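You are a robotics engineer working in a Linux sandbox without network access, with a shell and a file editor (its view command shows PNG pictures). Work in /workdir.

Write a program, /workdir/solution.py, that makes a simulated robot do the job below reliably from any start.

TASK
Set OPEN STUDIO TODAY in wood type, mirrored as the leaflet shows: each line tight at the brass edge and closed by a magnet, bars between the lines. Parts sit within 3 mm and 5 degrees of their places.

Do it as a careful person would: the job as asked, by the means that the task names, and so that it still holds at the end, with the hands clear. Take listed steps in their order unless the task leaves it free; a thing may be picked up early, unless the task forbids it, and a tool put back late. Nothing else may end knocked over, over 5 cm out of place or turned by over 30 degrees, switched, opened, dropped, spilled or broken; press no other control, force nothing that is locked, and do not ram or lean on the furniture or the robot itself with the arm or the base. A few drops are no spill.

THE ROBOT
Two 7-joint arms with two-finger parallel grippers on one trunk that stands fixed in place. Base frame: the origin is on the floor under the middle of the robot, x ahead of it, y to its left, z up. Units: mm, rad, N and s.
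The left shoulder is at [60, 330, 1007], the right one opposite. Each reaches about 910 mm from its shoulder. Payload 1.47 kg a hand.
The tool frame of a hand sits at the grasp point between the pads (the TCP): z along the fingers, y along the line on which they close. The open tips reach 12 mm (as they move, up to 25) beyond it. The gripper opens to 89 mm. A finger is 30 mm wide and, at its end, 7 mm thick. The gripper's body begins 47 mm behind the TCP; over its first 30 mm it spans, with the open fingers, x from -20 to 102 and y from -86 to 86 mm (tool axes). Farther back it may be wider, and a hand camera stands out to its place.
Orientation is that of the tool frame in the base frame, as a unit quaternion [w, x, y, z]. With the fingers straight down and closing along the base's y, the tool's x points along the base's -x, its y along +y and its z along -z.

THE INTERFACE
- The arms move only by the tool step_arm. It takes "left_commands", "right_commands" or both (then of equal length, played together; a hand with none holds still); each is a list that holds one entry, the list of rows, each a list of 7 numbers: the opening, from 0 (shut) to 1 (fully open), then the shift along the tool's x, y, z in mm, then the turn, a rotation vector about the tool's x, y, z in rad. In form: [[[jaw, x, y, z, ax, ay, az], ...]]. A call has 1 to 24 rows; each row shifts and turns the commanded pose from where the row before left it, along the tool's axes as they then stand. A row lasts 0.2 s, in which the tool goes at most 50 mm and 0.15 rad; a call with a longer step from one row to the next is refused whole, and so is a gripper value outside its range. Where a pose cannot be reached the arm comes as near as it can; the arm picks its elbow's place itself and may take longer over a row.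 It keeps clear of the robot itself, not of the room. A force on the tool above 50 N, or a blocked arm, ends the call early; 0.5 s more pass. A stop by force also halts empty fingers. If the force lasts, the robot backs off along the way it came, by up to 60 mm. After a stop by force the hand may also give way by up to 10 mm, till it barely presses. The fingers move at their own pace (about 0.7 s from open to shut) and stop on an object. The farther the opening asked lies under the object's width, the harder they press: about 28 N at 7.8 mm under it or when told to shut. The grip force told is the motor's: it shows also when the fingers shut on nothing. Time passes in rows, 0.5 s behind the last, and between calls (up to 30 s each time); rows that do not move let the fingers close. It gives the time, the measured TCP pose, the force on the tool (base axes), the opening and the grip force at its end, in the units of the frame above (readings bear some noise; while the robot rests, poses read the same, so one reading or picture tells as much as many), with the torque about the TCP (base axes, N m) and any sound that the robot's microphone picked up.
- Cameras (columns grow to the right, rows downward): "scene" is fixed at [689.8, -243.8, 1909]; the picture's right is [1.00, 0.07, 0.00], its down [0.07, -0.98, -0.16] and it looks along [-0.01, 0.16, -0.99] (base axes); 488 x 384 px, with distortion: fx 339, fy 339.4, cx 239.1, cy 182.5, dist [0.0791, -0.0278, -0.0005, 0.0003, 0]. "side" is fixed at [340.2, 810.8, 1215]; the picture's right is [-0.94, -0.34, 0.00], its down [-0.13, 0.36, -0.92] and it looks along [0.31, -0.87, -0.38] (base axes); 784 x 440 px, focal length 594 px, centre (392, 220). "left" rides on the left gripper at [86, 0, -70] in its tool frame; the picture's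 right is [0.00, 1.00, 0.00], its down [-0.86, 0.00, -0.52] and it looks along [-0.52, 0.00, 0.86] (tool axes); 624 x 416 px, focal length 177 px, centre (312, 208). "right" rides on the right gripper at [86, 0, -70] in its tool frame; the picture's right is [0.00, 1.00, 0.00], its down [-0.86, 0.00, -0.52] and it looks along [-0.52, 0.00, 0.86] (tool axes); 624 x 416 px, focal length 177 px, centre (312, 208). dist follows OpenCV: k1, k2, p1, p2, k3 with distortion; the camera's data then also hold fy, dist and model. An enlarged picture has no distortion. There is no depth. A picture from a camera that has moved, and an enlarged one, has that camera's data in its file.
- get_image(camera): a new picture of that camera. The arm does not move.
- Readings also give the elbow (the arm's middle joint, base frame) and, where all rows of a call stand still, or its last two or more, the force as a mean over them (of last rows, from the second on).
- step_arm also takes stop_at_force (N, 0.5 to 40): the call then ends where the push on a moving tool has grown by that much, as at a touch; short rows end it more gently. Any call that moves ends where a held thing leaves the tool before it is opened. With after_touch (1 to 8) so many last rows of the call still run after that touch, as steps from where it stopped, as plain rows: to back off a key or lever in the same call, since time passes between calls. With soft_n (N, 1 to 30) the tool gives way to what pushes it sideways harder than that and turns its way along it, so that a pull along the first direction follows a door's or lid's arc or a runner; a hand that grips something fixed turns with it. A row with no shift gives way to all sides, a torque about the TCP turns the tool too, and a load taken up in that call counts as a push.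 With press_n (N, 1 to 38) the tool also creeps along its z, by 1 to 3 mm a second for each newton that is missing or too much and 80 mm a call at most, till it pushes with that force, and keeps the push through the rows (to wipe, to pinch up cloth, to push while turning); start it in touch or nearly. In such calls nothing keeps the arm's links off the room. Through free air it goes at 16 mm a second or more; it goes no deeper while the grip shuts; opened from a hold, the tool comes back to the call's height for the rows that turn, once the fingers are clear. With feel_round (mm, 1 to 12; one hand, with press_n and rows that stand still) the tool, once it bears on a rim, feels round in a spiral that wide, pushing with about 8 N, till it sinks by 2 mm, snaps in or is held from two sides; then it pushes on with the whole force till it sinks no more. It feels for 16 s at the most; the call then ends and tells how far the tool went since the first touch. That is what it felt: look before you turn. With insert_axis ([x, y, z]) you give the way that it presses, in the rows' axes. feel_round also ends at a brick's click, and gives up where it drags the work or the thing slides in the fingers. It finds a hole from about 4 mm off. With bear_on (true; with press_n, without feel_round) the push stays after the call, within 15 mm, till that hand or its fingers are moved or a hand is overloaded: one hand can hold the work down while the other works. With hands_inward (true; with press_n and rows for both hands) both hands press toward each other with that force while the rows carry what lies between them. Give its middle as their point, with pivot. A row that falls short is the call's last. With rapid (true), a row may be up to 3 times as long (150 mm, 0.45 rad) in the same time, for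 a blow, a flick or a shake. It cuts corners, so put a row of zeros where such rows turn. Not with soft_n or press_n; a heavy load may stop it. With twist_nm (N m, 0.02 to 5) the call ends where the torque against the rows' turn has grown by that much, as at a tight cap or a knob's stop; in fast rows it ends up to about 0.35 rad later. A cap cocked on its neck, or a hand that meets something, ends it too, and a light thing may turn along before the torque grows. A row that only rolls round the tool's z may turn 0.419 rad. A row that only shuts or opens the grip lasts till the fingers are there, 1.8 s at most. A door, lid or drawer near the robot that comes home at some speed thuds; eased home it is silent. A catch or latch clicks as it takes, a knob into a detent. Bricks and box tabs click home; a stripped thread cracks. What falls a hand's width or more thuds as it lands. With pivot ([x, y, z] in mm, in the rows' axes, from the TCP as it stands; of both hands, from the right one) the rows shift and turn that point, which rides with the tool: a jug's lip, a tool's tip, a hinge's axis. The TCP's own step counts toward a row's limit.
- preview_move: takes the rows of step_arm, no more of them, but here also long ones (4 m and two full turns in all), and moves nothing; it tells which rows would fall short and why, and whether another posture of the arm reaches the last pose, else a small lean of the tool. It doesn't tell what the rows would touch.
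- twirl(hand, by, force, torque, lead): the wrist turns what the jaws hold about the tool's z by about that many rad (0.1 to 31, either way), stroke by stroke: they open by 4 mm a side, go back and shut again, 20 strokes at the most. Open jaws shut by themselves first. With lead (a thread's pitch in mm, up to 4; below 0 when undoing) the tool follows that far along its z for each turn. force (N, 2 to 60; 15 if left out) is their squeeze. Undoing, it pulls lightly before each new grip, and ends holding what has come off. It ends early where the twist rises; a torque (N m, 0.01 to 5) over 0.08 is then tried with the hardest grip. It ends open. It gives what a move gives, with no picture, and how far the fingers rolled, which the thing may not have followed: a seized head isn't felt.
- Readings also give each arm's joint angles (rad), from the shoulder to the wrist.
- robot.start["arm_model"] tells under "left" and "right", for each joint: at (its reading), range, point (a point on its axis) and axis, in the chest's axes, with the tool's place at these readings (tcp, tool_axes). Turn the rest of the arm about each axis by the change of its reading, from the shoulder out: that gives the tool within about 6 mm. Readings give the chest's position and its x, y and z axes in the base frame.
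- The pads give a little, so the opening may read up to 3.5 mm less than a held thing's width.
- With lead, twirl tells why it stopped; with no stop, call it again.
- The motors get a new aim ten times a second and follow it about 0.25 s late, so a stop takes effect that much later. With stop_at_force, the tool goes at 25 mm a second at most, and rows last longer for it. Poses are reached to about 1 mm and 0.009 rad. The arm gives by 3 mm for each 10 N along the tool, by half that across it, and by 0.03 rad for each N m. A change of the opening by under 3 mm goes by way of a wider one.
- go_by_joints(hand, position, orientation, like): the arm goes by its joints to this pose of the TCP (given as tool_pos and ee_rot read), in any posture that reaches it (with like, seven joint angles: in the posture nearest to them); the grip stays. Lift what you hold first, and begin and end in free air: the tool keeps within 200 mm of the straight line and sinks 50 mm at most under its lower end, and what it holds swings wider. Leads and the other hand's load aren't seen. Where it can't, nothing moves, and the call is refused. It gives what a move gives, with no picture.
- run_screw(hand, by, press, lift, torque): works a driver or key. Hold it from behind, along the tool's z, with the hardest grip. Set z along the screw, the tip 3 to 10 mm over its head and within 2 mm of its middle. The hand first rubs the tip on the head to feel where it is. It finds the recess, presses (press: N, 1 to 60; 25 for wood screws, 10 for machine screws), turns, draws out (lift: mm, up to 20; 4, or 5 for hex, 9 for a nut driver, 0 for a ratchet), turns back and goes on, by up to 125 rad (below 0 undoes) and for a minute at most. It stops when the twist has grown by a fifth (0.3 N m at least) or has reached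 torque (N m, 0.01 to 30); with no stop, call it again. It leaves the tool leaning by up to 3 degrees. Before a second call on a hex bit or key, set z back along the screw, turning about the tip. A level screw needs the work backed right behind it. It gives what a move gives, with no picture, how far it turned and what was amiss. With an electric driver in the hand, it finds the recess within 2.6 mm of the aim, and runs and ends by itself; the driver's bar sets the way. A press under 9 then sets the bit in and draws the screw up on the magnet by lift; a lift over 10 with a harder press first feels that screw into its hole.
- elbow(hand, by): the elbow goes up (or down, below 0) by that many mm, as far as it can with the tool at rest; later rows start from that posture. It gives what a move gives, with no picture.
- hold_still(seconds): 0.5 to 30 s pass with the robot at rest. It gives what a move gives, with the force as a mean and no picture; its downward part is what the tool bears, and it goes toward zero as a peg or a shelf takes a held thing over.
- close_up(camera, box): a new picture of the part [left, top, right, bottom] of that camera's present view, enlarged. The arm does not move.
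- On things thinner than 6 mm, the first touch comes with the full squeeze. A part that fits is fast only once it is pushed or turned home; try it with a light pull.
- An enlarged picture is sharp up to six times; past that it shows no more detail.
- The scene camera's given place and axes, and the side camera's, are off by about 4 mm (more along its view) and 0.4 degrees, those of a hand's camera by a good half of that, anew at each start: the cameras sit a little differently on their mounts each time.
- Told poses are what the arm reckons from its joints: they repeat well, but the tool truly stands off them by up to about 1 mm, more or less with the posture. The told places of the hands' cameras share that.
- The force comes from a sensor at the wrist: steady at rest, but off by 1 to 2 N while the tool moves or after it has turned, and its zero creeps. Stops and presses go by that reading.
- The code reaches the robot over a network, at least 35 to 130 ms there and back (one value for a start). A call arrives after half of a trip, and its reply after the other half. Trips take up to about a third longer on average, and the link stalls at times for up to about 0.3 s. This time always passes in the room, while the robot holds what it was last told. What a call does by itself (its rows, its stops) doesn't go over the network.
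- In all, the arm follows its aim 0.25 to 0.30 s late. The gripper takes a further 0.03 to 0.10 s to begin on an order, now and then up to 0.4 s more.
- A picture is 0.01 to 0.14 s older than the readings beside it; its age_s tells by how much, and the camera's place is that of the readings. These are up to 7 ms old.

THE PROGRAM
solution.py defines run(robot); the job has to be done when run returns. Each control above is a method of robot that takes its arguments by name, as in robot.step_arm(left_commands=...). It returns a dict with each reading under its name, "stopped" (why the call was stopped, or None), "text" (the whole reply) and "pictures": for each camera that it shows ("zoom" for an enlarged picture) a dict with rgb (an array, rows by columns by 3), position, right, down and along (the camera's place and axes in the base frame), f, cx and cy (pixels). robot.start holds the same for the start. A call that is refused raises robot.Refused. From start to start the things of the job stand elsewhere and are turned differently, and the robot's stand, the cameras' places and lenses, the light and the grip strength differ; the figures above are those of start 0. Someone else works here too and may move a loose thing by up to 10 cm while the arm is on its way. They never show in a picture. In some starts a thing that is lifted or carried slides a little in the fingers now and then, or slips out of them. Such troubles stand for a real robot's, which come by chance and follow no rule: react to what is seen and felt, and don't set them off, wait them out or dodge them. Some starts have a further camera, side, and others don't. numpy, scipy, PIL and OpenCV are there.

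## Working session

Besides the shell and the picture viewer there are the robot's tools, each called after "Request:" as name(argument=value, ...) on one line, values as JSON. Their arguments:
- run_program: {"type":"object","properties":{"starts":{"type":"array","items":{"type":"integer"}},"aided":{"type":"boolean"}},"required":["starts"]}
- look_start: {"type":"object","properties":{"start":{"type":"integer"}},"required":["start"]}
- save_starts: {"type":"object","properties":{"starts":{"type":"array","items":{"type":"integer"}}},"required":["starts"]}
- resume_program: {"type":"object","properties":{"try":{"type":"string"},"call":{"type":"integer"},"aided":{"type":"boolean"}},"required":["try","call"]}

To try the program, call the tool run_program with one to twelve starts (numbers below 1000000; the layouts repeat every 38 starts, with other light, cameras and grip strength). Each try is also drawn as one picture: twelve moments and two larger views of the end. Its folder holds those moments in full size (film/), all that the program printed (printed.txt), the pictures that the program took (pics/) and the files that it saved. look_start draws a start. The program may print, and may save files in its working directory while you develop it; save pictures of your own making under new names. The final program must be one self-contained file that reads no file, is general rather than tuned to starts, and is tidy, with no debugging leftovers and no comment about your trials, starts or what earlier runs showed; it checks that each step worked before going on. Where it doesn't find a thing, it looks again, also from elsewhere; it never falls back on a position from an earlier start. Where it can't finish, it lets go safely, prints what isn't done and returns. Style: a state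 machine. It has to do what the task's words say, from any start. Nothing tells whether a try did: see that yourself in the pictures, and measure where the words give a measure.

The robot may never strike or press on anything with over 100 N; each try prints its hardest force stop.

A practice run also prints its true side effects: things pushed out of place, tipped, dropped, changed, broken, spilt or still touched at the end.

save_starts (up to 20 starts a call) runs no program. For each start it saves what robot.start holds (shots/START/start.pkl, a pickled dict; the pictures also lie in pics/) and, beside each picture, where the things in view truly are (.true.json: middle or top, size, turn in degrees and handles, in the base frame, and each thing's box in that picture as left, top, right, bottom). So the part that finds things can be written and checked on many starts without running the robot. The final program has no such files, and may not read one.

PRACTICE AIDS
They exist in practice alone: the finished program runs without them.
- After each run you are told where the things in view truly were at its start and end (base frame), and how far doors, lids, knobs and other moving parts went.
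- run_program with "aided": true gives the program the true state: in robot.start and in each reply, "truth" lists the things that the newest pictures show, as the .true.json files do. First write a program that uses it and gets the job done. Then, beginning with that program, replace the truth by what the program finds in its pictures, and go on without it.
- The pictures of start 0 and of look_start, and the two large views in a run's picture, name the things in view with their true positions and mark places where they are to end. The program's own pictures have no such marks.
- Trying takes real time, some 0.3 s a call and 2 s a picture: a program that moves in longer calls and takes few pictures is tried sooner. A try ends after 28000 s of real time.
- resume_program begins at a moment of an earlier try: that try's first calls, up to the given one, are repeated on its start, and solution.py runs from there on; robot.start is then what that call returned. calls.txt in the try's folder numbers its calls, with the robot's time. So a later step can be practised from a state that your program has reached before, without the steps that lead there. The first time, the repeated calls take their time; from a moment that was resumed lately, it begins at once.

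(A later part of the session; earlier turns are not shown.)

```bash
cd /workdir; cat src/80_job.py
```

```text
# --------------------------------------------------------------------------- the job

OVERVIEWS = tuple(product((520, 680, 360), (-70, 90, -230)))
STATIONS = ((35, 170), (35, 380), (35, -170), (35, -380))
ENTRY_GAP = 4.0
CARRY_HEIGHT, HOVER = 32.0, 1.8
ATTEMPTS_PER_SLOT = 14


class Compositor:
    """The job as a state machine: each state does one step, checks it, and returns the state to go on with."""

    def __init__(self, robot):
        JOB[:] = [self]  # DBG
        self.arms = [Arm(robot, "right"), Arm(robot, "left")]
        self.arm = None
        self.overviews = self.places_to_look()
        self.slots = leaflet_order()
        self.parts, self.leaflet = [], []
        self.setbacks, self.attempts = Setbacks(), Counter()
        self.slot = self.part = self.transfer = self.planner = self.lost_at = None
        self.surveys = self.inspections = 0

    # ---- what is known

    def occupants(self):
        """The parts that sit in their slots; in a line they count only as far as it is unbroken from the brass."""
        seated, broken = {}, set()
        for slot in self.slots:
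            part = next((part for part in self.parts if slot.holds(part)), None)
            if part and slot.line not in broken:
                seated[slot] = part
            elif slot.line is not None:
                broken.add(slot.line)
        return seated

    def loose_parts(self):
        seated = self.occupants().values()
        return [part for part in self.parts if part not in seated]

    def strays(self):
        """The loose parts in the chase, in the order in which they can be taken out."""
        inside = [part for part in self.loose_parts() if in_chase(part.place)]
        return sorted(inside, key=lambda part: -part.place @ [0, 1, 30])

    def boxes(self, but=None):
        return [part.box for part in self.parts if part is not but]

    def boxes_near(self, spot, but=None):
        """What may hide a part at a spot, or blend with it."""
        reach = 40 + (BAR if but is None else but.kind).high.max()
        return [part.box for part in self.parts
                if part is not but and np.linalg.norm(part.place - spot) < reach + part.kind.high.max()]

    def terrain(self, but=None):
        return Terrain(self.boxes(but) + self.leaflet)

    def planner_for(self, part):
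        clear_of_lines = [other.box for other in self.parts
                          if other is not part and channel_of(other.kind, other.T) is None]
        return Planner(self.arms, self.terrain(part), Terrain(clear_of_lines + self.leaflet), self.setbacks)

    def entries(self, slot):
        """The poses at which a part is lowered into its line, a little way off its neighbour."""
        if slot.line is None:
            return slot.poses
        lag = max([0.0] + [other.offset(part)[1] for other, part in self.occupants().items() if other.line == slot.line])
        return [shifted(T, (ENTRY_GAP + lag) * Y) for T in slot.poses]

    # ---- moving and looking

    def use(self, arm):
        """Gives one arm the press to itself; False if the other cannot make way."""
        if self.arm not in (arm, None) and not self.park():
            return False
        self.arm = arm
        return True

    def route(self, start, goal, load=None):
        """The stops on the lowest way on which the working hand, and the points of its load, pass over everything."""
        arm, terrain = self.arm, self.terrain(None if load is None else self.part)
        points = hand_points(round(max(arm.opening, arm.jaw * FULL_OPENING)))
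        points = points if load is None else np.vstack([points, load])
        for level in min(start[2, 3], goal[2, 3]) + np.arange(0, 300, 10):
            ends = [shifted(T, max(0.0, level - T[2, 3]) * Z) for T in (start, goal)]
            if all(terrain.headroom(apply(T, points), 10) > 10 for T in ends[:1] + arm.path(*ends, 20)):
                break
        return ends + [goal]

    def travel(self, goal, load=None, onward=()):
        """Takes the working hand to a pose, provided that it can get there and through the onward stops."""
        stops = self.route(self.arm.aim, goal, load)
        return self.arm.can_follow(*stops, *onward) and self.arm.move(*stops, rest=3)

    def reach(self, goal, load=None, onward=()):
        """Travels to a pose; if need be, the arm first takes up another posture at its rest pose."""
        arm, arm.stopped = self.arm, None
        for posture in (ELBOW_OUT, ELBOW_UP):
            if self.travel(goal, load, onward):
                return True
            if arm.stopped or not self.park(load):
                return False
            arm.swing_to_rest(posture)
        return self.travel(goal, load, onward)

    def park(self, load=None):
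        """Takes the working hand to its rest pose, by another way where the straight one is barred."""
        arm = self.arm
        if arm.resting or self.travel(arm.rest_pose, load):
            return True
        for share, lift in ((0.5, 0), (0.25, 40), (0.0, 100)):
            way = (arm.rest_pose - arm.aim)[:3, 3]
            if self.travel(shifted(arm.aim, share * way + lift * Z), load) and self.travel(arm.rest_pose, load):
                return True
        return arm.aim[2, 3] > 130 and any(arm.swing_to_rest(posture) for posture in (ELBOW_OUT, ELBOW_UP))

    def look_at(self, spot, reach, **choices):
        """Brings a hand's camera over a spot; False if neither gets there."""
        terrain = self.terrain()
        arms = sorted(self.arms, key=lambda arm: np.linalg.norm(spot - arm.shoulder) - 60 * (arm is self.arm))
        for go, count, arm in [(self.travel, 6, arms[0]), (self.reach, 1, arms[0]), (self.reach, 3, arms[1])]:
            for T in islice(lookouts(arm, terrain, spot, reach, **choices), count):
                arm.open_on_the_way(FULL_OPENING)
                if self.use(arm) and go(T):
                    return True
        return False

    def anchor(self):
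        """Sets the working arm's frame anew by the chase, which is under its camera."""
        views = [self.arm.view_of(CHASE_CORNERS, 3)]
        for end in (-1, 1):
            rim = corners((-CHASE_INNER[0], -end * BRASS_Y, 0), (CHASE_INNER[0], end * CHASE_OUTER[1], WALL_HEIGHT))
            if views[0].contains(views[0].project(rim.mean(0))) and views[0].scale_at(rim.mean(0)) < 1.6:
                views.append(self.arm.view_of(rim, 3))
        T, fit = fit_chase_closely(views, self.boxes())
        log("  anchor", T[:3, 3].round(2), round(heading(T[:3, 0]), 2), round(fit.support, 2), fit.count, len(views))  # DBG
        if fit.support > 0.45 and fit.count > 60:
            self.arm.adopt(T)

    def review(self):
        """Measures all that is set; False if no camera gets over the chase."""
        seated = self.occupants()
        if not self.look_at(np.zeros(3), 230):
            return False
        self.anchor()
        for line in range(len(LINES)):
            members = [part for slot, part in seated.items() if slot.line == line]
            if members:
                self.measure(members)
        return True

    def scan(self, spot, radius):
        """Recognises the parts that plainly stand round a spot, from where the camera is; gives the unexplained spots."""
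        wide, views, doubtful = self.arm.wide_view(), [], []
        for material in ("brown", "red", "wood"):
            margin = 20 + max(np.linalg.norm(kind.high) for kind in KINDS[material])
            tried = []
            while True:
                seed = next((seed for seed, _ in self.unexplained(wide, material)
                             if np.linalg.norm((seed - spot)[:2]) < radius and on_desk(seed, self.surveys)
                             and all(np.linalg.norm(seed - other) > 4 for other in tried)), None)
                if seed is None:
                    break
                tried.append(seed)
                frame = seed + corners((-margin, -margin, 0), (margin, margin, 0))
                view = next((view for view in views if view.contains(view.project(frame)).all()
                             and (material == "brown" or view.scale_at(seed) > 2)), None)
                if view is None:
                    view = self.arm.view_of(seed, margin + 25)
                    views.append(view)
                part = self.identify(view, material, seed)
                if is_plain(part):
                    self.parts.append(part)
                else:
                    doubtful.append((material, seed))
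        return doubtful

    def trusted(self, material=None):
        return [part for part in self.parts if not part.doubted and material in (None, part.kind.material)]

    def fresh(self, view, material, parts):
        """The pixels of a material's colour that neither the parts nor the press and the hand account for."""
        known = covered(view, chase_boxes()[5::2] + self.leaflet + view.finger_boxes(), 2.5)
        for other in KINDS:
            shown = covered(view, [part.box for part in parts if part.kind.material == other], 2.5)
            known |= shown if other == material else shown & view.mask(other, DEEP_SHADE)
        return view.mask(material) & ~known

    def unexplained(self, view, material):
        """The patches of a material's colour that no trusted part accounts for."""
        return blobs(view, self.fresh(view, material, self.trusted()), 900 if material == "brown" else 130)

    def missing(self, material):
        """The kinds of a material of which not all parts are found."""
        lacking = Counter(slot.kind for slot in self.slots) - Counter(part.kind for part in self.parts)
        return [kind for kind in lacking if kind.material == material]

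    def is_new(self, part):
        return part is not None and all(np.linalg.norm(part.place - other.place) > 11 for other in self.parts)

    def identify(self, view, material, spot):
        """The unknown bar or upright part that a view shows at a spot, or None."""
        near = next((blob for blob in self.unexplained(view, material) if np.linalg.norm(blob[0] - spot) < 35), None)
        if near is None:
            return None
        unknown = covered(view, view.finger_boxes() + [part.box for part in self.trusted()], 0.5)
        guesses = (bar_guesses(view, *near) if material == "brown"
                   else upright_guesses(view, KINDS[material], *near, unknown))
        part = best_of((refined(view, kind, T, self.boxes_near(spot)) for kind, T in guesses), LIKELY)
        note(part, material, spot, 1)  # DBG
        return part if self.is_new(part) else None

    def make_out(self, views, material, spot, likely):
        """The missing part that views from several sides show at a spot, however it lies; or None."""
        others = self.boxes_near(spot)
        parts = [triangulated(views, likely.kind, likely.T, others)] if likely else []
        hull = Hull(views, material, spot, [self.fresh(view, material, self.parts) for view in views], others, self.terrain())
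        for kind in self.missing(material):
            if all(part.match < SURE or not part.upright for part in parts):
                parts += [triangulated(views, kind, T, others) for T in hull.guesses(kind)]
        note(best_of(parts, SEEN), material, spot, len(views), [round(p.match, 2) for p in parts])  # DBG
        return best_of(filter(self.is_new, parts), SEEN)

    def study(self, material, spot):
        """The part at a spot, as seen from above and, unless it plainly stands upright, from the sides; or None."""
        views, part = [], None
        if self.look_at(spot, 200):
            views.append(self.arm.view_of(spot, 130 if material == "brown" else 65))
            spot = next((seed for seed, _ in self.unexplained(views[0], material) if np.linalg.norm(seed - spot) < 35), None)
            if spot is None:
                return None
            part = self.identify(views[0], material, spot)
        if material == "brown" or is_plain(part):
            return part
        for rolls in ((60, 90, 30), (-60, -90, -30), (150, -150, 0)):
            if self.look_at(spot, 230, leans=(55, 40), rolls=rolls):
                views.append(self.arm.view_of(spot, 55))
        return self.make_out(views, material, spot, part) or part if views[1:] else part

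    def resolve(self, doubtful):
        """Takes a closer look at the unexplained spots, as long as parts are missing."""
        seen = []
        for material, spot in doubtful:
            known = [part.place for part in self.trusted(material)]
            if all(np.linalg.norm(spot - other) > 16 for other in known + seen):
                seen.append(spot)
                while self.missing(material) and (part := self.study(material, spot)):
                    self.parts.append(part)

    # ---- the states

    def stow(self):
        """Takes both hands to their rest poses, from which the way to the press is open."""
        self.arm = None
        for arm in self.arms:
            arm.adopt(arm.base)
            arm.lens = Lens()
            arm.move(shifted(arm.aim, max(0.0, WORK_HEIGHT + 290 - arm.aim[2, 3]) * Z), rest=0)
            arm.move(arm.rest_pose)
            if not arm.swing_to_rest(ELBOW_OUT) and not arm.swing_to_rest(ELBOW_UP) and not arm.resting:
                print("The {} arm cannot make way, and nothing is set.".format(arm.side))
                return None
        return self.find_press

    def find_press(self):
        """Looks for the chase from above, from one place after another; each guess is checked in a close-up."""
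        right = self.arm = self.arms[0]
        for x, y in self.overviews:
            spot = np.array([x, y, WORK_HEIGHT])
            above = tool_down(heading(spot - right.shoulder) + 150)
            right.move(pose(above, (np.clip(x - 40, 330, 600), y, WORK_HEIGHT + 300)), rest=3)
            for guess in chase_guesses(right.view_of(spot + corners((-160, -160, 0), (160, 160, 0)), 0), WORK_HEIGHT, 4):
                T, fit = fit_chase_coarsely(right.view_of(apply(guess, CHASE_CORNERS), 10), guess)
                log("press", x, y, T[:3, 3].round(1), round(fit.support, 2), fit.count)  # DBG
                if fit.support > 0.55 and fit.count > 300:
                    for arm in self.arms:
                        arm.adopt(pose(T[:3, :3], (*T[:2, 3], WORK_HEIGHT)))
                    return self.calibrate
        print("The chase was not found, and nothing is set.")
        return None

    def places_to_look(self):
        """Where the chase is sought: where the scene camera seems to show it, then all over the desk."""
        for guess in chase_guesses(self.arms[0].scene_view(), WORK_HEIGHT, 2):
            if 200 < guess[0, 3] < 800 and abs(guess[1, 3]) < 400:
                yield guess[:2, 3]
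        yield from OVERVIEWS

    def calibrate(self):
        for arm in self.arms:
            if not (self.use(arm) and any(self.calibrate_camera(height) for height in (150, 180)) and self.touch_floor()):
< truncated lines 294-466 >
...):
        """Takes hold of the part and lifts it."""
        mishap = self.take_hold()
        if mishap:
            return self.stumbled(mishap)
        self.arm.move(shifted(self.arm.aim, 15 * Z), step=5, rest=0)
        return self.carry

    def take_hold(self):
        """Lowers the fingers round the part and shuts them; if that fails, draws back and tells why."""
        _, arm, grip, gap, _ = self.transfer
        tool = grip.at(self.part.T)
        arm.open_on_the_way(grip.span + 2 * gap)
        arm.move(tool @ BACK_OFF, rest=0)
        if arm.feel(tool, 5, 4) and distance(arm.tool, tool) > 2.5:
            arm.move(tool @ BACK_OFF, rest=0)
            return "the fingers met something"
        arm.set_opening(0)
        log("  shut", round(arm.opening, 1), "of", grip.width, (arm.tool - tool)[:3, 3].round(1), arm.force.round(1))  # DBG
        if not self.holding():
            arm.set_opening(max(grip.span, arm.opening) + 2 * gap)
            arm.move(tool @ BACK_OFF, rest=0)
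            return "the grip was not the part's width"
        self.part.T = tool @ inverse(grip.tool)
        self.transfer = self.transfer._replace(grip=Grip(grip.tool, grip.width))
        return None

    @property
    def load(self):
        """Points on the part as it is to be held, in the tool's frame."""
        return apply(inverse(self.transfer.grip.tool), self.part.kind.body.points[::3])

    def holding(self):
        return -4.5 < self.arm.opening - self.transfer.grip.width < 1.5

    def carry(self):
        """Takes the part over its goal."""
        _, arm, grip, _, goal = self.transfer
        tool = goal @ grip.tool
        if test_drop(self): return self.dropped()  # DBG
        arrived = self.holding() and self.reach(shifted(tool, CARRY_HEIGHT * Z), self.load, [tool])
        if not self.holding() or not arrived and arm.stopped and "force" not in arm.stopped:
            arm.play([arm.aim] * 3)
            if not self.holding():
                return self.dropped()
        if not arrived:
            return self.put_back
        return self.set_in if in_chase(goal[:3, 3]) else self.put_down

    def put_back(self):
        """Returns a part that cannot be set as it is held, and has a look at where it was to go."""
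        self.setbacks.add(self.arm, self.part.T @ self.transfer.grip.tool)
        if self.set_down(self.part.T):
            self.lost_at = self.transfer.goal[:3, 3]
            return self.search
        return self.dropped()

    def put_down(self):
        """Sets the part down on the bed; looks at it if it was tipped, and at the chase if it came from there."""
        origin, goal = self.part.place, self.transfer.goal
        if not self.set_down(goal):
            return self.dropped()
        tipped = np.abs(goal[2, :3]).max() < 0.99
        self.lost_at = goal[:3, 3] if tipped else origin
        return self.search if tipped or in_chase(origin) else self.choose

    def set_down(self, T):
        """Lowers the held part till it touches, near the pose T, and lets go; False if it is gone from the fingers."""
        arm, tool = self.arm, T @ self.transfer.grip.tool
        if distance(arm.aim, shifted(tool, CARRY_HEIGHT * Z)) > 3:
            self.reach(shifted(tool, CARRY_HEIGHT * Z), self.load)
        if arm.feel(shifted(tool, 7 * Z), 5, 5):
            arm.feel(shifted(tool, 7 * Z), 6, 2.5)
        if arm.tool[2, 3] < tool[2, 3] + 9:
            arm.feel(shifted(tool, -4 * Z), 3, 1.5)
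        log("  down", (arm.tool - tool)[:3, 3].round(1), arm.force.round(1))  # DBG
        if not self.holding():
            return False
        self.part.T = pose(levelled(T), T[:3, 3])
        self.let_go(4.0)
        return True

    def let_go(self, gap):
        self.arm.set_opening(self.transfer.grip.width + 2 * gap)
        self.arm.move(shifted(self.arm.aim, 15 * Z), step=7.5, rest=0)
        self.arm.move(shifted(self.arm.aim, 25 * Z), rest=3)

    def in_hand(self):
        """Where the held part truly is in the tool's frame, or None."""
        arm, kind = self.arm, self.part.kind
        expected = arm.tool @ inverse(self.transfer.grip.tool)
        view, others = arm.view_of(kind.corners(expected), 8), self.boxes_near(expected[:3, 3], self.part)
        seen = held_part(view, kind, expected, others)
        log("  in hand", round(seen.match, 2), (seen.place - expected[:3, 3]).round(2), np.degrees(rotation_vector(seen.T[:3, :3] @ expected[:3, :3].T)).round(2))  # DBG
        if seen.match < PLAUSIBLE:
            return None
        self.transfer = self.transfer._replace(grip=Grip(inverse(seen.T) @ arm.tool, self.transfer.grip.width))
        return seen.T

    def set_in(self):
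        """Lowers the part into its channel or notches, and pushes a letter or magnet tight toward the brass."""
        arm, slot, origin = self.arm, self.slot, self.part.T
        for across, back in ((0.0, 0), (0.6, 3), (-0.6, 3), (1.2, 6), (-1.2, 6)):
            self.part.T = arm.tool @ inverse(self.transfer.grip.tool)
            self.anchor()
            self.part.T = origin
            if self.in_hand() is None:
                return self.put_back if self.holding() else self.dropped()
            tool = shifted(self.transfer.goal @ self.transfer.grip.tool, (across, back * (slot.line is not None), 0))
            tips = apply(tool, hand_points(round(arm.opening)))[:, 2].min()
            drop = max(0.3, 1.0 - tips) if slot.line is None else max(HOVER, WALL_HEIGHT + 0.8 - tips)
            if drop > 7 or arm.slack(shifted(tool, 15 * Z)) < 2:
                return self.put_back
            self.lower(tool, drop)
            log("  lowered", (arm.tool - tool)[:3, 3].round(2), "drop %.1f" % drop, arm.force.round(1), bool(arm.stopped))  # DBG
            if not self.holding():
                return self.dropped()
            height = arm.tool[2, 3] - tool[2, 3]
            if height < drop + 3:
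                break
            arm.move(shifted(tool, CARRY_HEIGHT * Z), step=10, rest=3)
            if back > 3 and height > WALL_HEIGHT + 4:
                return self.put_back
        else:
            return self.put_back
        return self.seat

    def lower(self, tool, drop):
        """Goes down to `drop` over the tool pose, trimming the arm's drift on the way; ends early at a touch."""
        arm = self.arm
        arm.move(shifted(tool, 27 * Z), rest=0)
        for height, trim in ((WALL_HEIGHT + 7, 1.0), (WALL_HEIGHT + 2.5, 0.6)):
            if not arm.move(shifted(tool, height * Z), step=3, rest=1, trim=trim, stop_at_force=5):
                return
            log("  above", (arm.tool - tool)[:3, 3].round(2), np.degrees(rotation_vector(arm.tool[:3, :3] @ tool[:3, :3].T)).round(2))  # DBG
        arm.play([shifted(tool, height * Z) for height in np.linspace(WALL_HEIGHT + 1.5, drop, 11)], stop_at_force=12)

    def seat(self):
        """Slides a held letter or magnet toward the brass until it bears lightly there, and lets go of the part."""
        arm, slot, grip = self.arm, self.slot, self.transfer.grip
        if slot.line is not None:
            y = slot.T[1, 3] + (self.transfer.goal[:3, :3] @ grip.tool[:3, 3])[1]
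            for force in (1.5, 2.2, 3.0):
                overshoot = 3.0 if slot.kind is MAGNET else 0.4
                arm.feel(shifted(arm.aim, (y - overshoot - arm.aim[1, 3]) * Y), force, 0.5)
                log("  pushed", round(arm.tool[1, 3] - y, 2), arm.force.round(1), bool(arm.stopped))  # DBG
                if arm.tool[1, 3] - y < 0.8:
                    break
            room = apply(arm.tool, hand_points(round(arm.opening)))[:, 2].min() - WALL_HEIGHT - 0.8
            arm.feel(shifted(arm.aim, -np.clip(room, 0.1, HOVER) * Z), 3, 0.6)
        self.part.T = pose((arm.tool @ inverse(grip.tool))[:3, :3], slot.T[:3, 3])
        self.let_go(RELEASE_GAP)
        return self.check

    def measure(self, parts):
        """Sets the poses of parts in the chase anew from one close-up, and doubts those that do not plainly show."""
        view = self.arm.view_of(np.vstack([part.kind.corners(part.T) for part in parts]), 12)
        for part in parts:
            others, best = self.boxes_near(part.place, part), None
            for lag in (0.0, 3.0, 6.0):
                seen = refined(view, part.kind, shifted(part.T, lag * Y), others, 2.5)
                best = seen if best is None or seen.match > best.match + 0.05 else best
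                if best.match >= SURE:
                    break
            log("  measured", part.kind.name, round(best.match, 2), *[(slot.offset(best).round(2), round(min(degrees_between(best.T, T) for T in slot.poses), 1), slot.holds(best)) for slot in [min(self.slots, key=lambda slot: distance(slot.T, best.T))]][0])  # DBG
            part.match, part.doubted = best.match, best.match < 0.8
            if part.match >= SEEN:
                part.T = best.T

    def check(self):
        """Looks whether the part sits in its slot, and whether a magnet has closed its line without a gap."""
        part, slot = self.part, self.slot
        self.measure([part])
        if part.match < SEEN:
            self.lost_at = part.place
            return self.search
        part.doubted = False
        if part.kind is MAGNET and slot.offset(part)[1] > 1.2 and channel_of(MAGNET, part.T) == slot.line:
            self.attempts[slot] += 1
            if self.attempts[slot] < 4:
                return self.tighten
        for place, other in self.occupants().items():
            if slot.line is not None and place.line == slot.line and slot.holds(part):
                other.T = shifted(other.T, min(0.0, max(slot.offset(part)[1], 0.0) - place.offset(other)[1]) * Y)
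        return self.choose

    def tighten(self):
        """Takes hold of the magnet where it stands, to push it up to its line."""
        up, closing = Z, np.round(self.transfer.grip.tool[:3, 1])
        lean = np.degrees(np.arcsin(self.transfer.grip.tool[:3, 0] @ up))
        grip = Grip(*grip_on(MAGNET, up, closing, lean, WALL_HEIGHT + 2.5, -np.round(self.part.T[1, :3])))
        self.transfer = self.transfer._replace(grip=grip, gap=RELEASE_GAP)
        if self.take_hold():
            return self.choose
        self.arm.move(shifted(self.arm.aim, HOVER * Z), step=1)
        return self.seat

    def stumbled(self, reason):
        """Notes a setback and has another look at the place."""
        print("Trying again for {}: {}.".format(self.slot, reason))
        log("  ", self.arm.stopped, self.arm.joints)  # DBG
        self.setbacks.add(self.arm, self.transfer.grip.at(self.part.T))
        self.lost_at = self.part.place
        return self.search

    def dropped(self):
        print("Trying again for {}: the part left the fingers.".format(self.slot))
        log("  ", self.arm.stopped, self.arm.tool[:3, 3].round())  # DBG
        self.parts.remove(self.part)
        self.lost_at = self.arm.tool[:3, 3].copy()
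        self.arm.move(shifted(self.arm.aim, 30 * Z), rest=0)
        return self.search

    def inspect(self):
        """Measures the whole forme once more; whatever is off goes back to being chosen."""
        self.inspections += 1
        before = len(self.occupants())
        if not self.review() or self.inspections > 3:
            return self.finish
        if len(self.occupants()) == before and all(part.match >= SEEN for part in self.occupants().values()):
            return self.finish
        self.lost_at = np.zeros(3)
        return self.search

    def finish(self):
        """Takes the hands clear and tells what is not done."""
        self.park()
        seated = self.occupants()
        missing = [str(slot) for slot in self.slots if slot not in seated]
        print("Not set: " + ", ".join(missing) + "." if missing else "All three lines are set and closed.")
        return None


def on_desk(spot, surveys):
    """Whether a spot lies in the stretch of desk that is searched; it grows from survey to survey."""
    extra = 50 * min(surveys, 2)
    return -150 < spot[0] < 215 + extra and abs(spot[1]) < 485 + extra


DROPS, TUMBLES, WALL, RNG = 0.18, 0.6, 0.0, np.random.default_rng()  # DBG
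def test_drop(J):  # DBG
    _, arm, grip, _, goal = J.transfer  # DBG
    if not (in_chase(goal[:3, 3]) and J.holding() and J.attempts[J.slot] < 2): return False  # DBG
    if J.part.kind is BAR and RNG.random() < WALL:  # DBG
        T = shifted(J.part.T, (0, np.sign(J.part.place[1]) * 117.5 - J.part.place[1], 17))  # DBG
        if not arm.move(shifted(arm.aim, 5 * Z), T @ grip.tool): return False  # DBG
        arm.set_opening(grip.width + 8); log("  TEST DROP at wall"); return True  # DBG
    if RNG.random() >= DROPS * (4 if J.part.kind.name == 'I' else 1): return False  # DBG
    stops = J.route(arm.aim, shifted(goal @ grip.tool, CARRY_HEIGHT * Z), J.load)  # DBG
    way = arm.path(stops[0], stops[1], 8)  # DBG
    k = max(0, len(way) - 1 - int(RNG.uniform(0, 7)))  # DBG
    if J.part.kind is not BAR and RNG.random() < TUMBLES:  # DBG
        for axis, angle in RNG.permutation([(1, 55), (1, -55), (1, 55), (1, -55), (0, 50), (0, -50)]):  # DBG
            middle = pose(p=inverse(grip.tool)[:3, 3])  # DBG
            tilted = shifted(way[k] @ middle @ pose(turn(np.eye(3)[axis], angle)) @ inverse(middle), 12 * Z)  # DBG
            if arm.strain(tilted) < 2 and J.terrain(J.part).admits(tilted, 70, 5, 5) and arm.can_follow(stops[0], shifted(way[k], 12 * Z), tilted):  # DBG
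                if not arm.move(stops[0], shifted(way[k], 12 * Z), tilted): return False  # DBG
                arm.set_opening(grip.width + 25); arm.move(tilted @ BACK_OFF, shifted(way[k], 50 * Z), rest=0)  # DBG
                log("  TEST TUMBLE", J.part.kind.name, (way[k] @ inverse(grip.tool))[:3, 3].round(), axis, angle); return True  # DBG
    if not (arm.can_follow(stops[0], way[k]) and arm.move(stops[0], way[k], rest=0)): return False  # DBG
    arm.open_on_the_way(grip.width + 20); arm.play(way[k:k + 4] + [way[min(k + 3, len(way) - 1)]] * 2)  # DBG
    log("  TEST DROP", J.part.kind.name, (way[k] @ inverse(grip.tool))[:3, 3].round()); return True  # DBG
JOB, CALLS = [], [0, __import__("time").time()]  # DBG
def log(*words):  # DBG
    open("log.txt", "a").write("%d %4.0f " % (CALLS[0], __import__("time").time() - CALLS[1]) + " ".join(map(str, words)) + "\n")  # DBG
def note(best, material, spot, n, more=""):  # DBG
    if best: log("  found", best, round(best.match, 2), "z %.1f yaw %.0f" % (best.place[2], heading(best.T[:3, 0])), best.T[2, :3].round(2), n, more)  # DBG
    else: log("  nothing", material, spot.round(), n, more)  # DBG
class Counted:  # DBG
    def __init__(self, robot): self.robot, self.start, self.Refused = robot, robot.start, robot.Refused  # DBG
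    def __getattr__(self, name): CALLS[0] += 1; return getattr(self.robot, name)  # DBG


def run(robot):
    robot = Counted(robot); np.set_printoptions(suppress=True)  # DBG
    state = Compositor(robot).stow
    while state is not None:
        state = state()
```

```bash
cd /workdir; sed -n 290,470p src/80_job.py
```

```text
    def calibrate(self):
        for arm in self.arms:
            if not (self.use(arm) and any(self.calibrate_camera(height) for height in (150, 180)) and self.touch_floor()):
                return self.stow
        if self.look_at(np.array([90.0, 0, 0]), 380):
            self.leaflet = leaflet_boxes(self.arm.wide_view())
            log("leaflet", self.leaflet[:1] and self.leaflet[0][1:])  # DBG
        return self.survey

    def calibrate_camera(self, height):
        """Finds how the camera truly sits on the hand, from views of the chase at several rolls."""
        arm, views = self.arm, []
        out = -arm.shoulder * [1, 1, 0]
        spot = out / np.linalg.norm(out) * min(0.0, 670 - np.linalg.norm(out)) + height * Z
        sense = 1 if arm.side == "right" else -1
        for roll, shift in ((140, 0), (50, 0), (-40, 0), (-130, 0), (-130, np.array([-40, -50 * sense, -40]))):
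            arm.move(pose(tool_down(heading(out) + sense * roll), spot + shift), rest=4)
            views.append(arm.view_of(CHASE_CORNERS, 5))
        balance_white(views, np.eye(4))
        T, fit = calibrate_lens(views, np.eye(4))
        log("lens", arm.side, fit.x[:3].round(1), (fit.x[3:6] * 1000).round(1), fit.x[6:9].round(1), round(fit.support, 2), arm.lens.gain.round(2))  # DBG
        arm.adopt(T)
        return fit.support > 0.5

    def touch_floor(self):
        """Ties the height that the camera sees to the finger tips, by a light touch on the chase's floor."""
        arm = self.arm
        spot = np.array([-50.0, np.sign(arm.shoulder[1]) * 55, tip_reach(30)])
        T = next((T for lean in (0, 10, 20, 30) for T in [pose(tool_down(0, lean), spot)] if arm.strain(T) < np.inf), None)
        if T is None:
            return False
        arm.open_on_the_way(30)
        arm.move(shifted(T, 70 * Z), shifted(T, 22 * Z))
        arm.feel(shifted(T, 12 * Z), 3, 4)
        touched = arm.feel(shifted(T, -15 * Z), 3, 1.2)
        floor = apply(arm.tool, hand_points(round(arm.opening)))[:, 2].min()
        log("touch", touched, round(floor, 2), arm.force.round(1), round(arm.opening, 1))  # DBG
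        arm.open_on_the_way(FULL_OPENING)
        arm.move(shifted(arm.aim, 90 * Z), rest=0)
        if touched:
            arm.lens.offset = inverse(CAMERA_IN_TOOL) @ pose(p=-floor * Z) @ CAMERA_IN_TOOL @ arm.lens.offset
            arm.adopt(pose(p=floor * Z))
        return touched

    def survey(self):
        """Finds all loose parts; each later survey looks from other places and farther out."""
        self.parts = list(self.occupants().values())
        stations = [np.array([x, y, 0.0]) for x, y in STATIONS]
        if self.surveys:
            stations = [np.zeros(3)] + [station * [1, 1 + 0.15 * self.surveys, 1] + (-1) ** self.surveys * 50 * X for station in stations]
        doubtful = []
        for station in stations:
            if self.look_at(station, 300):
                doubtful += self.scan(station, 200 + 40 * self.surveys)
        self.resolve(doubtful)
        self.surveys += 1
        log("survey:", sorted(part.kind.name for part in self.parts))  # DBG
        return self.choose

    def search(self):
        """Looks anew at everything round the spot where a part was lost.

        A set part that does not show is kept in mind as long as a stray one may cover it.
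        """
        spot = self.lost_at * [1, 1, 0]
        self.parts = [part for part in self.parts if part in self.occupants().values()
                      or np.linalg.norm((part.place - spot)[:2]) > 130]
        if abs(spot[1]) < CHASE_OUTER[1] + 60:
            self.review()
        if self.look_at(spot, 300):
            self.resolve(self.scan(spot, 175))
        unseen = [part for part in self.parts if part.match < SEEN and part.doubted]
        if unseen and not self.strays():
            self.parts = [part for part in self.parts if part not in unseen]
            self.lost_at = unseen[0].place
            return self.search
        return self.choose

    def choose(self):
        """Picks the next slot in the leaflet's order, and the transfer that brings it nearer to being filled."""
        seated = self.occupants()
        stuck = {slot.line for slot in self.slots if slot not in seated and self.attempts[slot] > ATTEMPTS_PER_SLOT}
        self.slot = next((slot for slot in self.slots if slot not in seated and slot.line not in stuck), None)
        if self.slot is None or None in stuck:
            return self.inspect
        self.attempts[self.slot] += 1
        usable = [part for part in self.loose_parts() if part.kind is self.slot.kind]
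        wanted = self.strays()[:1] or [part for part in usable if part.upright] or usable[:1]
        if not wanted:
            if self.surveys > 5:
                self.attempts[self.slot] += ATTEMPTS_PER_SLOT
                return self.choose
            return self.survey
        plan = next(filter(None, self.plans(wanted)), None)
        if plan:
            self.part, self.planner, self.transfer = plan
            log(str(self.slot), "<-", self.part, self.transfer.arm.side, "cost %.1f gap %.1f" % (self.transfer.cost, self.transfer.gap), "to", self.transfer.goal[:3, 3].round(), "lean", round(np.degrees(np.arccos(min(1, -self.transfer.grip.at(self.part.T)[2, 2])))), "skew", round(heading(self.transfer.grip.skew[:, 0])), "w", self.transfer.grip.width, self.transfer.goal[2, :3].round(1))  # DBG
            return self.approach
        self.attempts[self.slot] += 3
        self.lost_at = wanted[0].place
        log("no plan for", wanted[0])  # DBG
        return self.search

    def plans(self, wanted):
        """Plans as (part, planner, transfer) or None: for a wanted part, then to clear room round it, then to drag it."""
        def onward(planner, part):
            if not part.upright:
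                return planner.to_upright(part)
            if part.kind is self.slot.kind and len(self.strays()) <= 1:
                return planner.to_slot(part, self.entries(self.slot))
            return aside(planner, part)

        def aside(planner, part):
            return planner.aside(part.kind, part.T)

        def best(parts, method):
            options = [(part, planner, method(planner, part)) for part in parts for planner in [self.planner_for(part)]]
            return min((option for option in options if option[2]), default=None,
                       key=lambda option: option[2].cost + 0.3 * (option[2].arm is not self.arm))

        leaning = in_chase(wanted[0].place) and tilt_of(wanted[0].T) > 5
        for method in (Planner.extract, onward) if leaning else (onward, Planner.extract):
            yield best(wanted, method)
        for part in sorted(self.loose_parts(), key=lambda part: distance(part.T, wanted[0].T)):
            if part not in wanted and distance(part.T, wanted[0].T) < 75:
                yield best([part], aside)
        yield best(wanted, Planner.drag)

    def approach(self):
        """Goes over the part and makes sure that it is still there."""
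        part, (_, arm, grip, gap, goal) = self.part, self.transfer
        if not self.use(arm):
            return self.finish
        arm.open_on_the_way(grip.span + 2 * gap)
        tool, last = grip.at(part.T), goal @ grip.tool
        onward = [tool] + self.route(shifted(tool, 15 * Z), shifted(last, CARRY_HEIGHT * Z), self.load) + [last]
        if not self.reach(shifted(tool @ BACK_OFF, 15 * Z), onward=onward):
            if arm.stopped:
                return self.stumbled("the way to the part was blocked")
            self.setbacks.add(arm, tool)
            return self.choose
        view = arm.view_of(part.kind.corners(part.T), 10)
        seen = seen_again(view, part, self.boxes_near(part.place, part))
        log("  hover", round(seen.match, 2), (seen.place - part.place).round(1), round(degrees_between(seen.T, part.T), 1), "z %.1f" % seen.place[2])  # DBG
        if seen.match < (0.8 if part.upright else 0.5):
            self.parts.remove(part)
            again = self.identify(view, part.kind.material, part.place)
            if again and again.match > max(0.8, seen.match + 0.03):
                self.parts.append(again)
                return self.choose
            self.parts.append(part)
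            if seen.match < max(PLAUSIBLE, 0.8 - 0.1 * self.attempts[self.slot]):
                return self.stumbled("the part is not where it was")
        shift, part.T = distance(seen.T, part.T), seen.T
        room, costs = self.planner.pick(part.kind, part.T, grip)
        if shift > 15 or costs[self.arms.index(arm)] == np.inf:
            return self.choose
        self.transfer = self.transfer._replace(gap=min(room, gap))
        return self.grasp if grip.width else self.drag

    def drag(self):
        """Slides the part to a freer place, with the shut fingers pressing lightly on its top."""
        _, arm, grip, _, goal = self.transfer
        tool = grip.at(self.part.T)
        self.setbacks.add(arm, tool)
        arm.open_on_the_way(0)
        arm.move(shifted(tool, 8 * Z), step=10)
        if arm.feel(shifted(tool, -5 * Z), 3, 1.2):
            pressed = shifted(arm.aim, -1.5 * Z)
            arm.move(pressed, shifted(pressed, (goal - self.part.T)[:3, 3]), step=4, rest=0, stop_at_force=20)
            log("  dragged", (arm.tool - tool)[:3, 3].round(1), arm.force.round(1), arm.stopped)  # DBG
        arm.move(shifted(arm.aim, 30 * Z), step=10, rest=0)
        self.lost_at = goal[:3, 3]
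        return self.search

    def grasp(self):
        """Takes hold of the part and lifts it."""
        mishap = self.take_hold()
        if mishap:
            return self.stumbled(mishap)
```

```bash
cd /workdir; cat runs/021_start18/printed.txt; grep -n "TEST\|Trying\|^[0-9]* *[0-9]* *[a-z]* *plan\|choose" runs/021_start18/log.txt | head -60; wc -l runs/021_start18/log.txt; tail -50 runs/021_start18/log.txt | cut -c1-160
```

```text
Trying again for a bar: the part left the fingers.
Trying again for the P of OPEN: the part left the fingers.
Trying again for the E of OPEN: the part left the fingers.
Trying again for the magnet of OPEN: the part left the fingers.
Trying again for the S of STUDIO: the part left the fingers.
Trying again for the S of STUDIO: the part is not where it was.
Trying again for the I of STUDIO: the part left the fingers.
Trying again for the I of STUDIO: the part is not where it was.
Trying again for the I of STUDIO: the part is not where it was.
Trying again for the T of TODAY: the part is not where it was.
Trying again for the O of TODAY: the part is not where it was.
Not set: the magnet of TODAY.
44:129  305   TEST DROP bar [-25.  23.  36.]
76:218  482   TEST TUMBLE P [ 62. -57.  45.] 1 55
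137:389  829   TEST DROP E [ 51. -15.  53.]
185:500 1047   TEST DROP magnet [59.  5. 43.]
218:579 1193   TEST DROP S [ -5. -88.  42.]
301:751 1507   TEST TUMBLE I [ 6. -2. 45.] 1 55
604 runs/021_start18/log.txt
1225 2377   hover 1.0 [ 0.7  0.3 -0.7] 3.1 z 7.5
1228 2386   shut 40.1 of 40.0 [-0.1  0.   0.3] [0.1 0.1 0.7]
1233 2403   anchor [-0.46  0.15 -0.09] 0.0 0.9 326 1
1234 2404   in hand 0.81 [ 0.58 -1.87 -1.47] [-0.25  0.32  0.2 ]
1236 2409   above [-0.03  0.29 18.49] [ 0.15  0.23 -0.16]
1237 2411   above [-0.03 -0.51 14.69] [-0.18 -0.25  0.4 ]
1238 2417   lowered [ 0.07 -0.41  7.89] drop 1.8 [-0.2  0.2 -0.1] True
1240 2420   anchor [-0.21 -0.19  0.22] -0.03 0.93 325 1
1241 2421   in hand 0.8 [-0.28 -0.05  0.35] [-0.11 -0.04 -0.07]
1243 2425   above [-0.31 -0.16 19.61] [-0.04  0.12 -0.2 ]
1244 2427   above [ 0.19  0.34 14.01] [-0.04 -0.04  0.37]
1245 2432   lowered [ 0.29 -0.16  9.51] drop 1.8 [-0.7  0.4  0.9] True
1247 2436   anchor [ 0.26 -0.22 -0.12] -0.01 0.89 322 1
1248 2437   in hand 0.83 [ 0.13  0.   -0.24] [ 0.04 -0.07 -0.1 ]
1250 2441   above [-0.37  0.33 19.  ] [-0.16 -0.11 -0.29]
1251 2443   above [ 0.23 -0.47 14.4 ] [ 0.   -0.11  0.19]
1252 2447   lowered [0.23 0.13 1.2 ] drop 1.8 [-0.2  0.3  0. ] False
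1253 2453   pushed -0.7 [ 0.1 -0.1  0.1] False
1258 2461   measured Y 0.88 [ 0.28  0.51 -0.  ] 0.5 True
1280 2501 survey: ['A', 'D', 'D', 'E', 'I', 'N', 'O', 'O', 'O', 'P', 'S', 'T', 'T', 'U', 'Y', 'bar', 'bar', 'magnet', 'magnet']
1293 2523   nothing wood [ 45. 558.   6.] 1 
1301 2536 survey: ['A', 'D', 'D', 'E', 'I', 'N', 'O', 'O', 'O', 'P', 'S', 'T', 'T', 'U', 'Y', 'bar', 'bar', 'magnet', 'magnet']
1305 2543   nothing red [  0. 145.   6.] 1 
1325 2575 survey: ['A', 'D', 'D', 'E', 'I', 'N', 'O', 'O', 'O', 'P', 'S', 'T', 'T', 'U', 'Y', 'bar', 'bar', 'magnet', 'magnet']
1329 2580   nothing red [  1. 145.   6.] 1 
1340 2596   nothing wood [ 62. 555.   6.] 1 
1351 2613 survey: ['A', 'D', 'D', 'E', 'I', 'N', 'O', 'O', 'O', 'P', 'S', 'T', 'T', 'U', 'Y', 'bar', 'bar', 'magnet', 'magnet']
1355 2617   nothing red [  1. 146.   6.] 1 
1361 2627   nothing red [  2. 181.   6.] 1 
1366 2634   nothing wood [ 63. 556.   6.] 1 
1375 2648   nothing wood [ 274. -500.    6.] 1 
1383 2667 survey: ['A', 'D', 'D', 'E', 'I', 'N', 'O', 'O', 'O', 'P', 'S', 'T', 'T', 'U', 'Y', 'bar', 'bar', 'magnet', 'magnet']
1389 2676   anchor [-0.16  0.27  0.37] 0.04 0.87 576 2
1390 2677   measured O 1.0 [ 0.2  -0.25 -0.  ] 0.1 True
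1390 2677   measured P 1.0 [ 0.21 -0.14  0.  ] 0.1 True
1390 2677   measured E 0.98 [-0.03 -0.02 -0.  ] 0.2 True
1390 2677   measured N 0.97 [-0.07  0.05 -0.  ] 0.1 True
1390 2677   measured magnet 1.0 [ 0.03  0.05 -0.  ] 0.0 True
1391 2678   measured S 0.99 [ 0.1  -0.22 -0.  ] 0.0 True
1391 2678   measured T 1.0 [-0.09 -0.2  -0.  ] 0.0 True
1391 2679   measured U 1.0 [-0.14 -0.15 -0.  ] 0.0 True
1391 2679   measured D 0.98 [-0.01 -0.08  0.  ] 0.1 True
1391 2679   measured I 1.0 [ 0.07 -0.07 -0.  ] 0.0 True
1391 2679   measured O 0.97 [ 0.45  0.02 -0.  ] 0.0 True
1391 2679   measured magnet 0.96 [ 0.89 -0.07  0.  ] 0.1 True
1392 2680   measured T 0.99 [ 0.41 -0.23 -0.  ] 0.1 True
1392 2680   measured O 0.99 [ 0.02 -0.18 -0.  ] 0.2 True
1392 2680   measured D 1.0 [0.22 0.21 0.  ] 0.7 True
1392 2680   measured A 0.99 [0.2  0.23 0.  ] 0.7 True
1392 2680   measured Y 0.97 [ 0.3   0.41 -0.  ] 0.3 True
```

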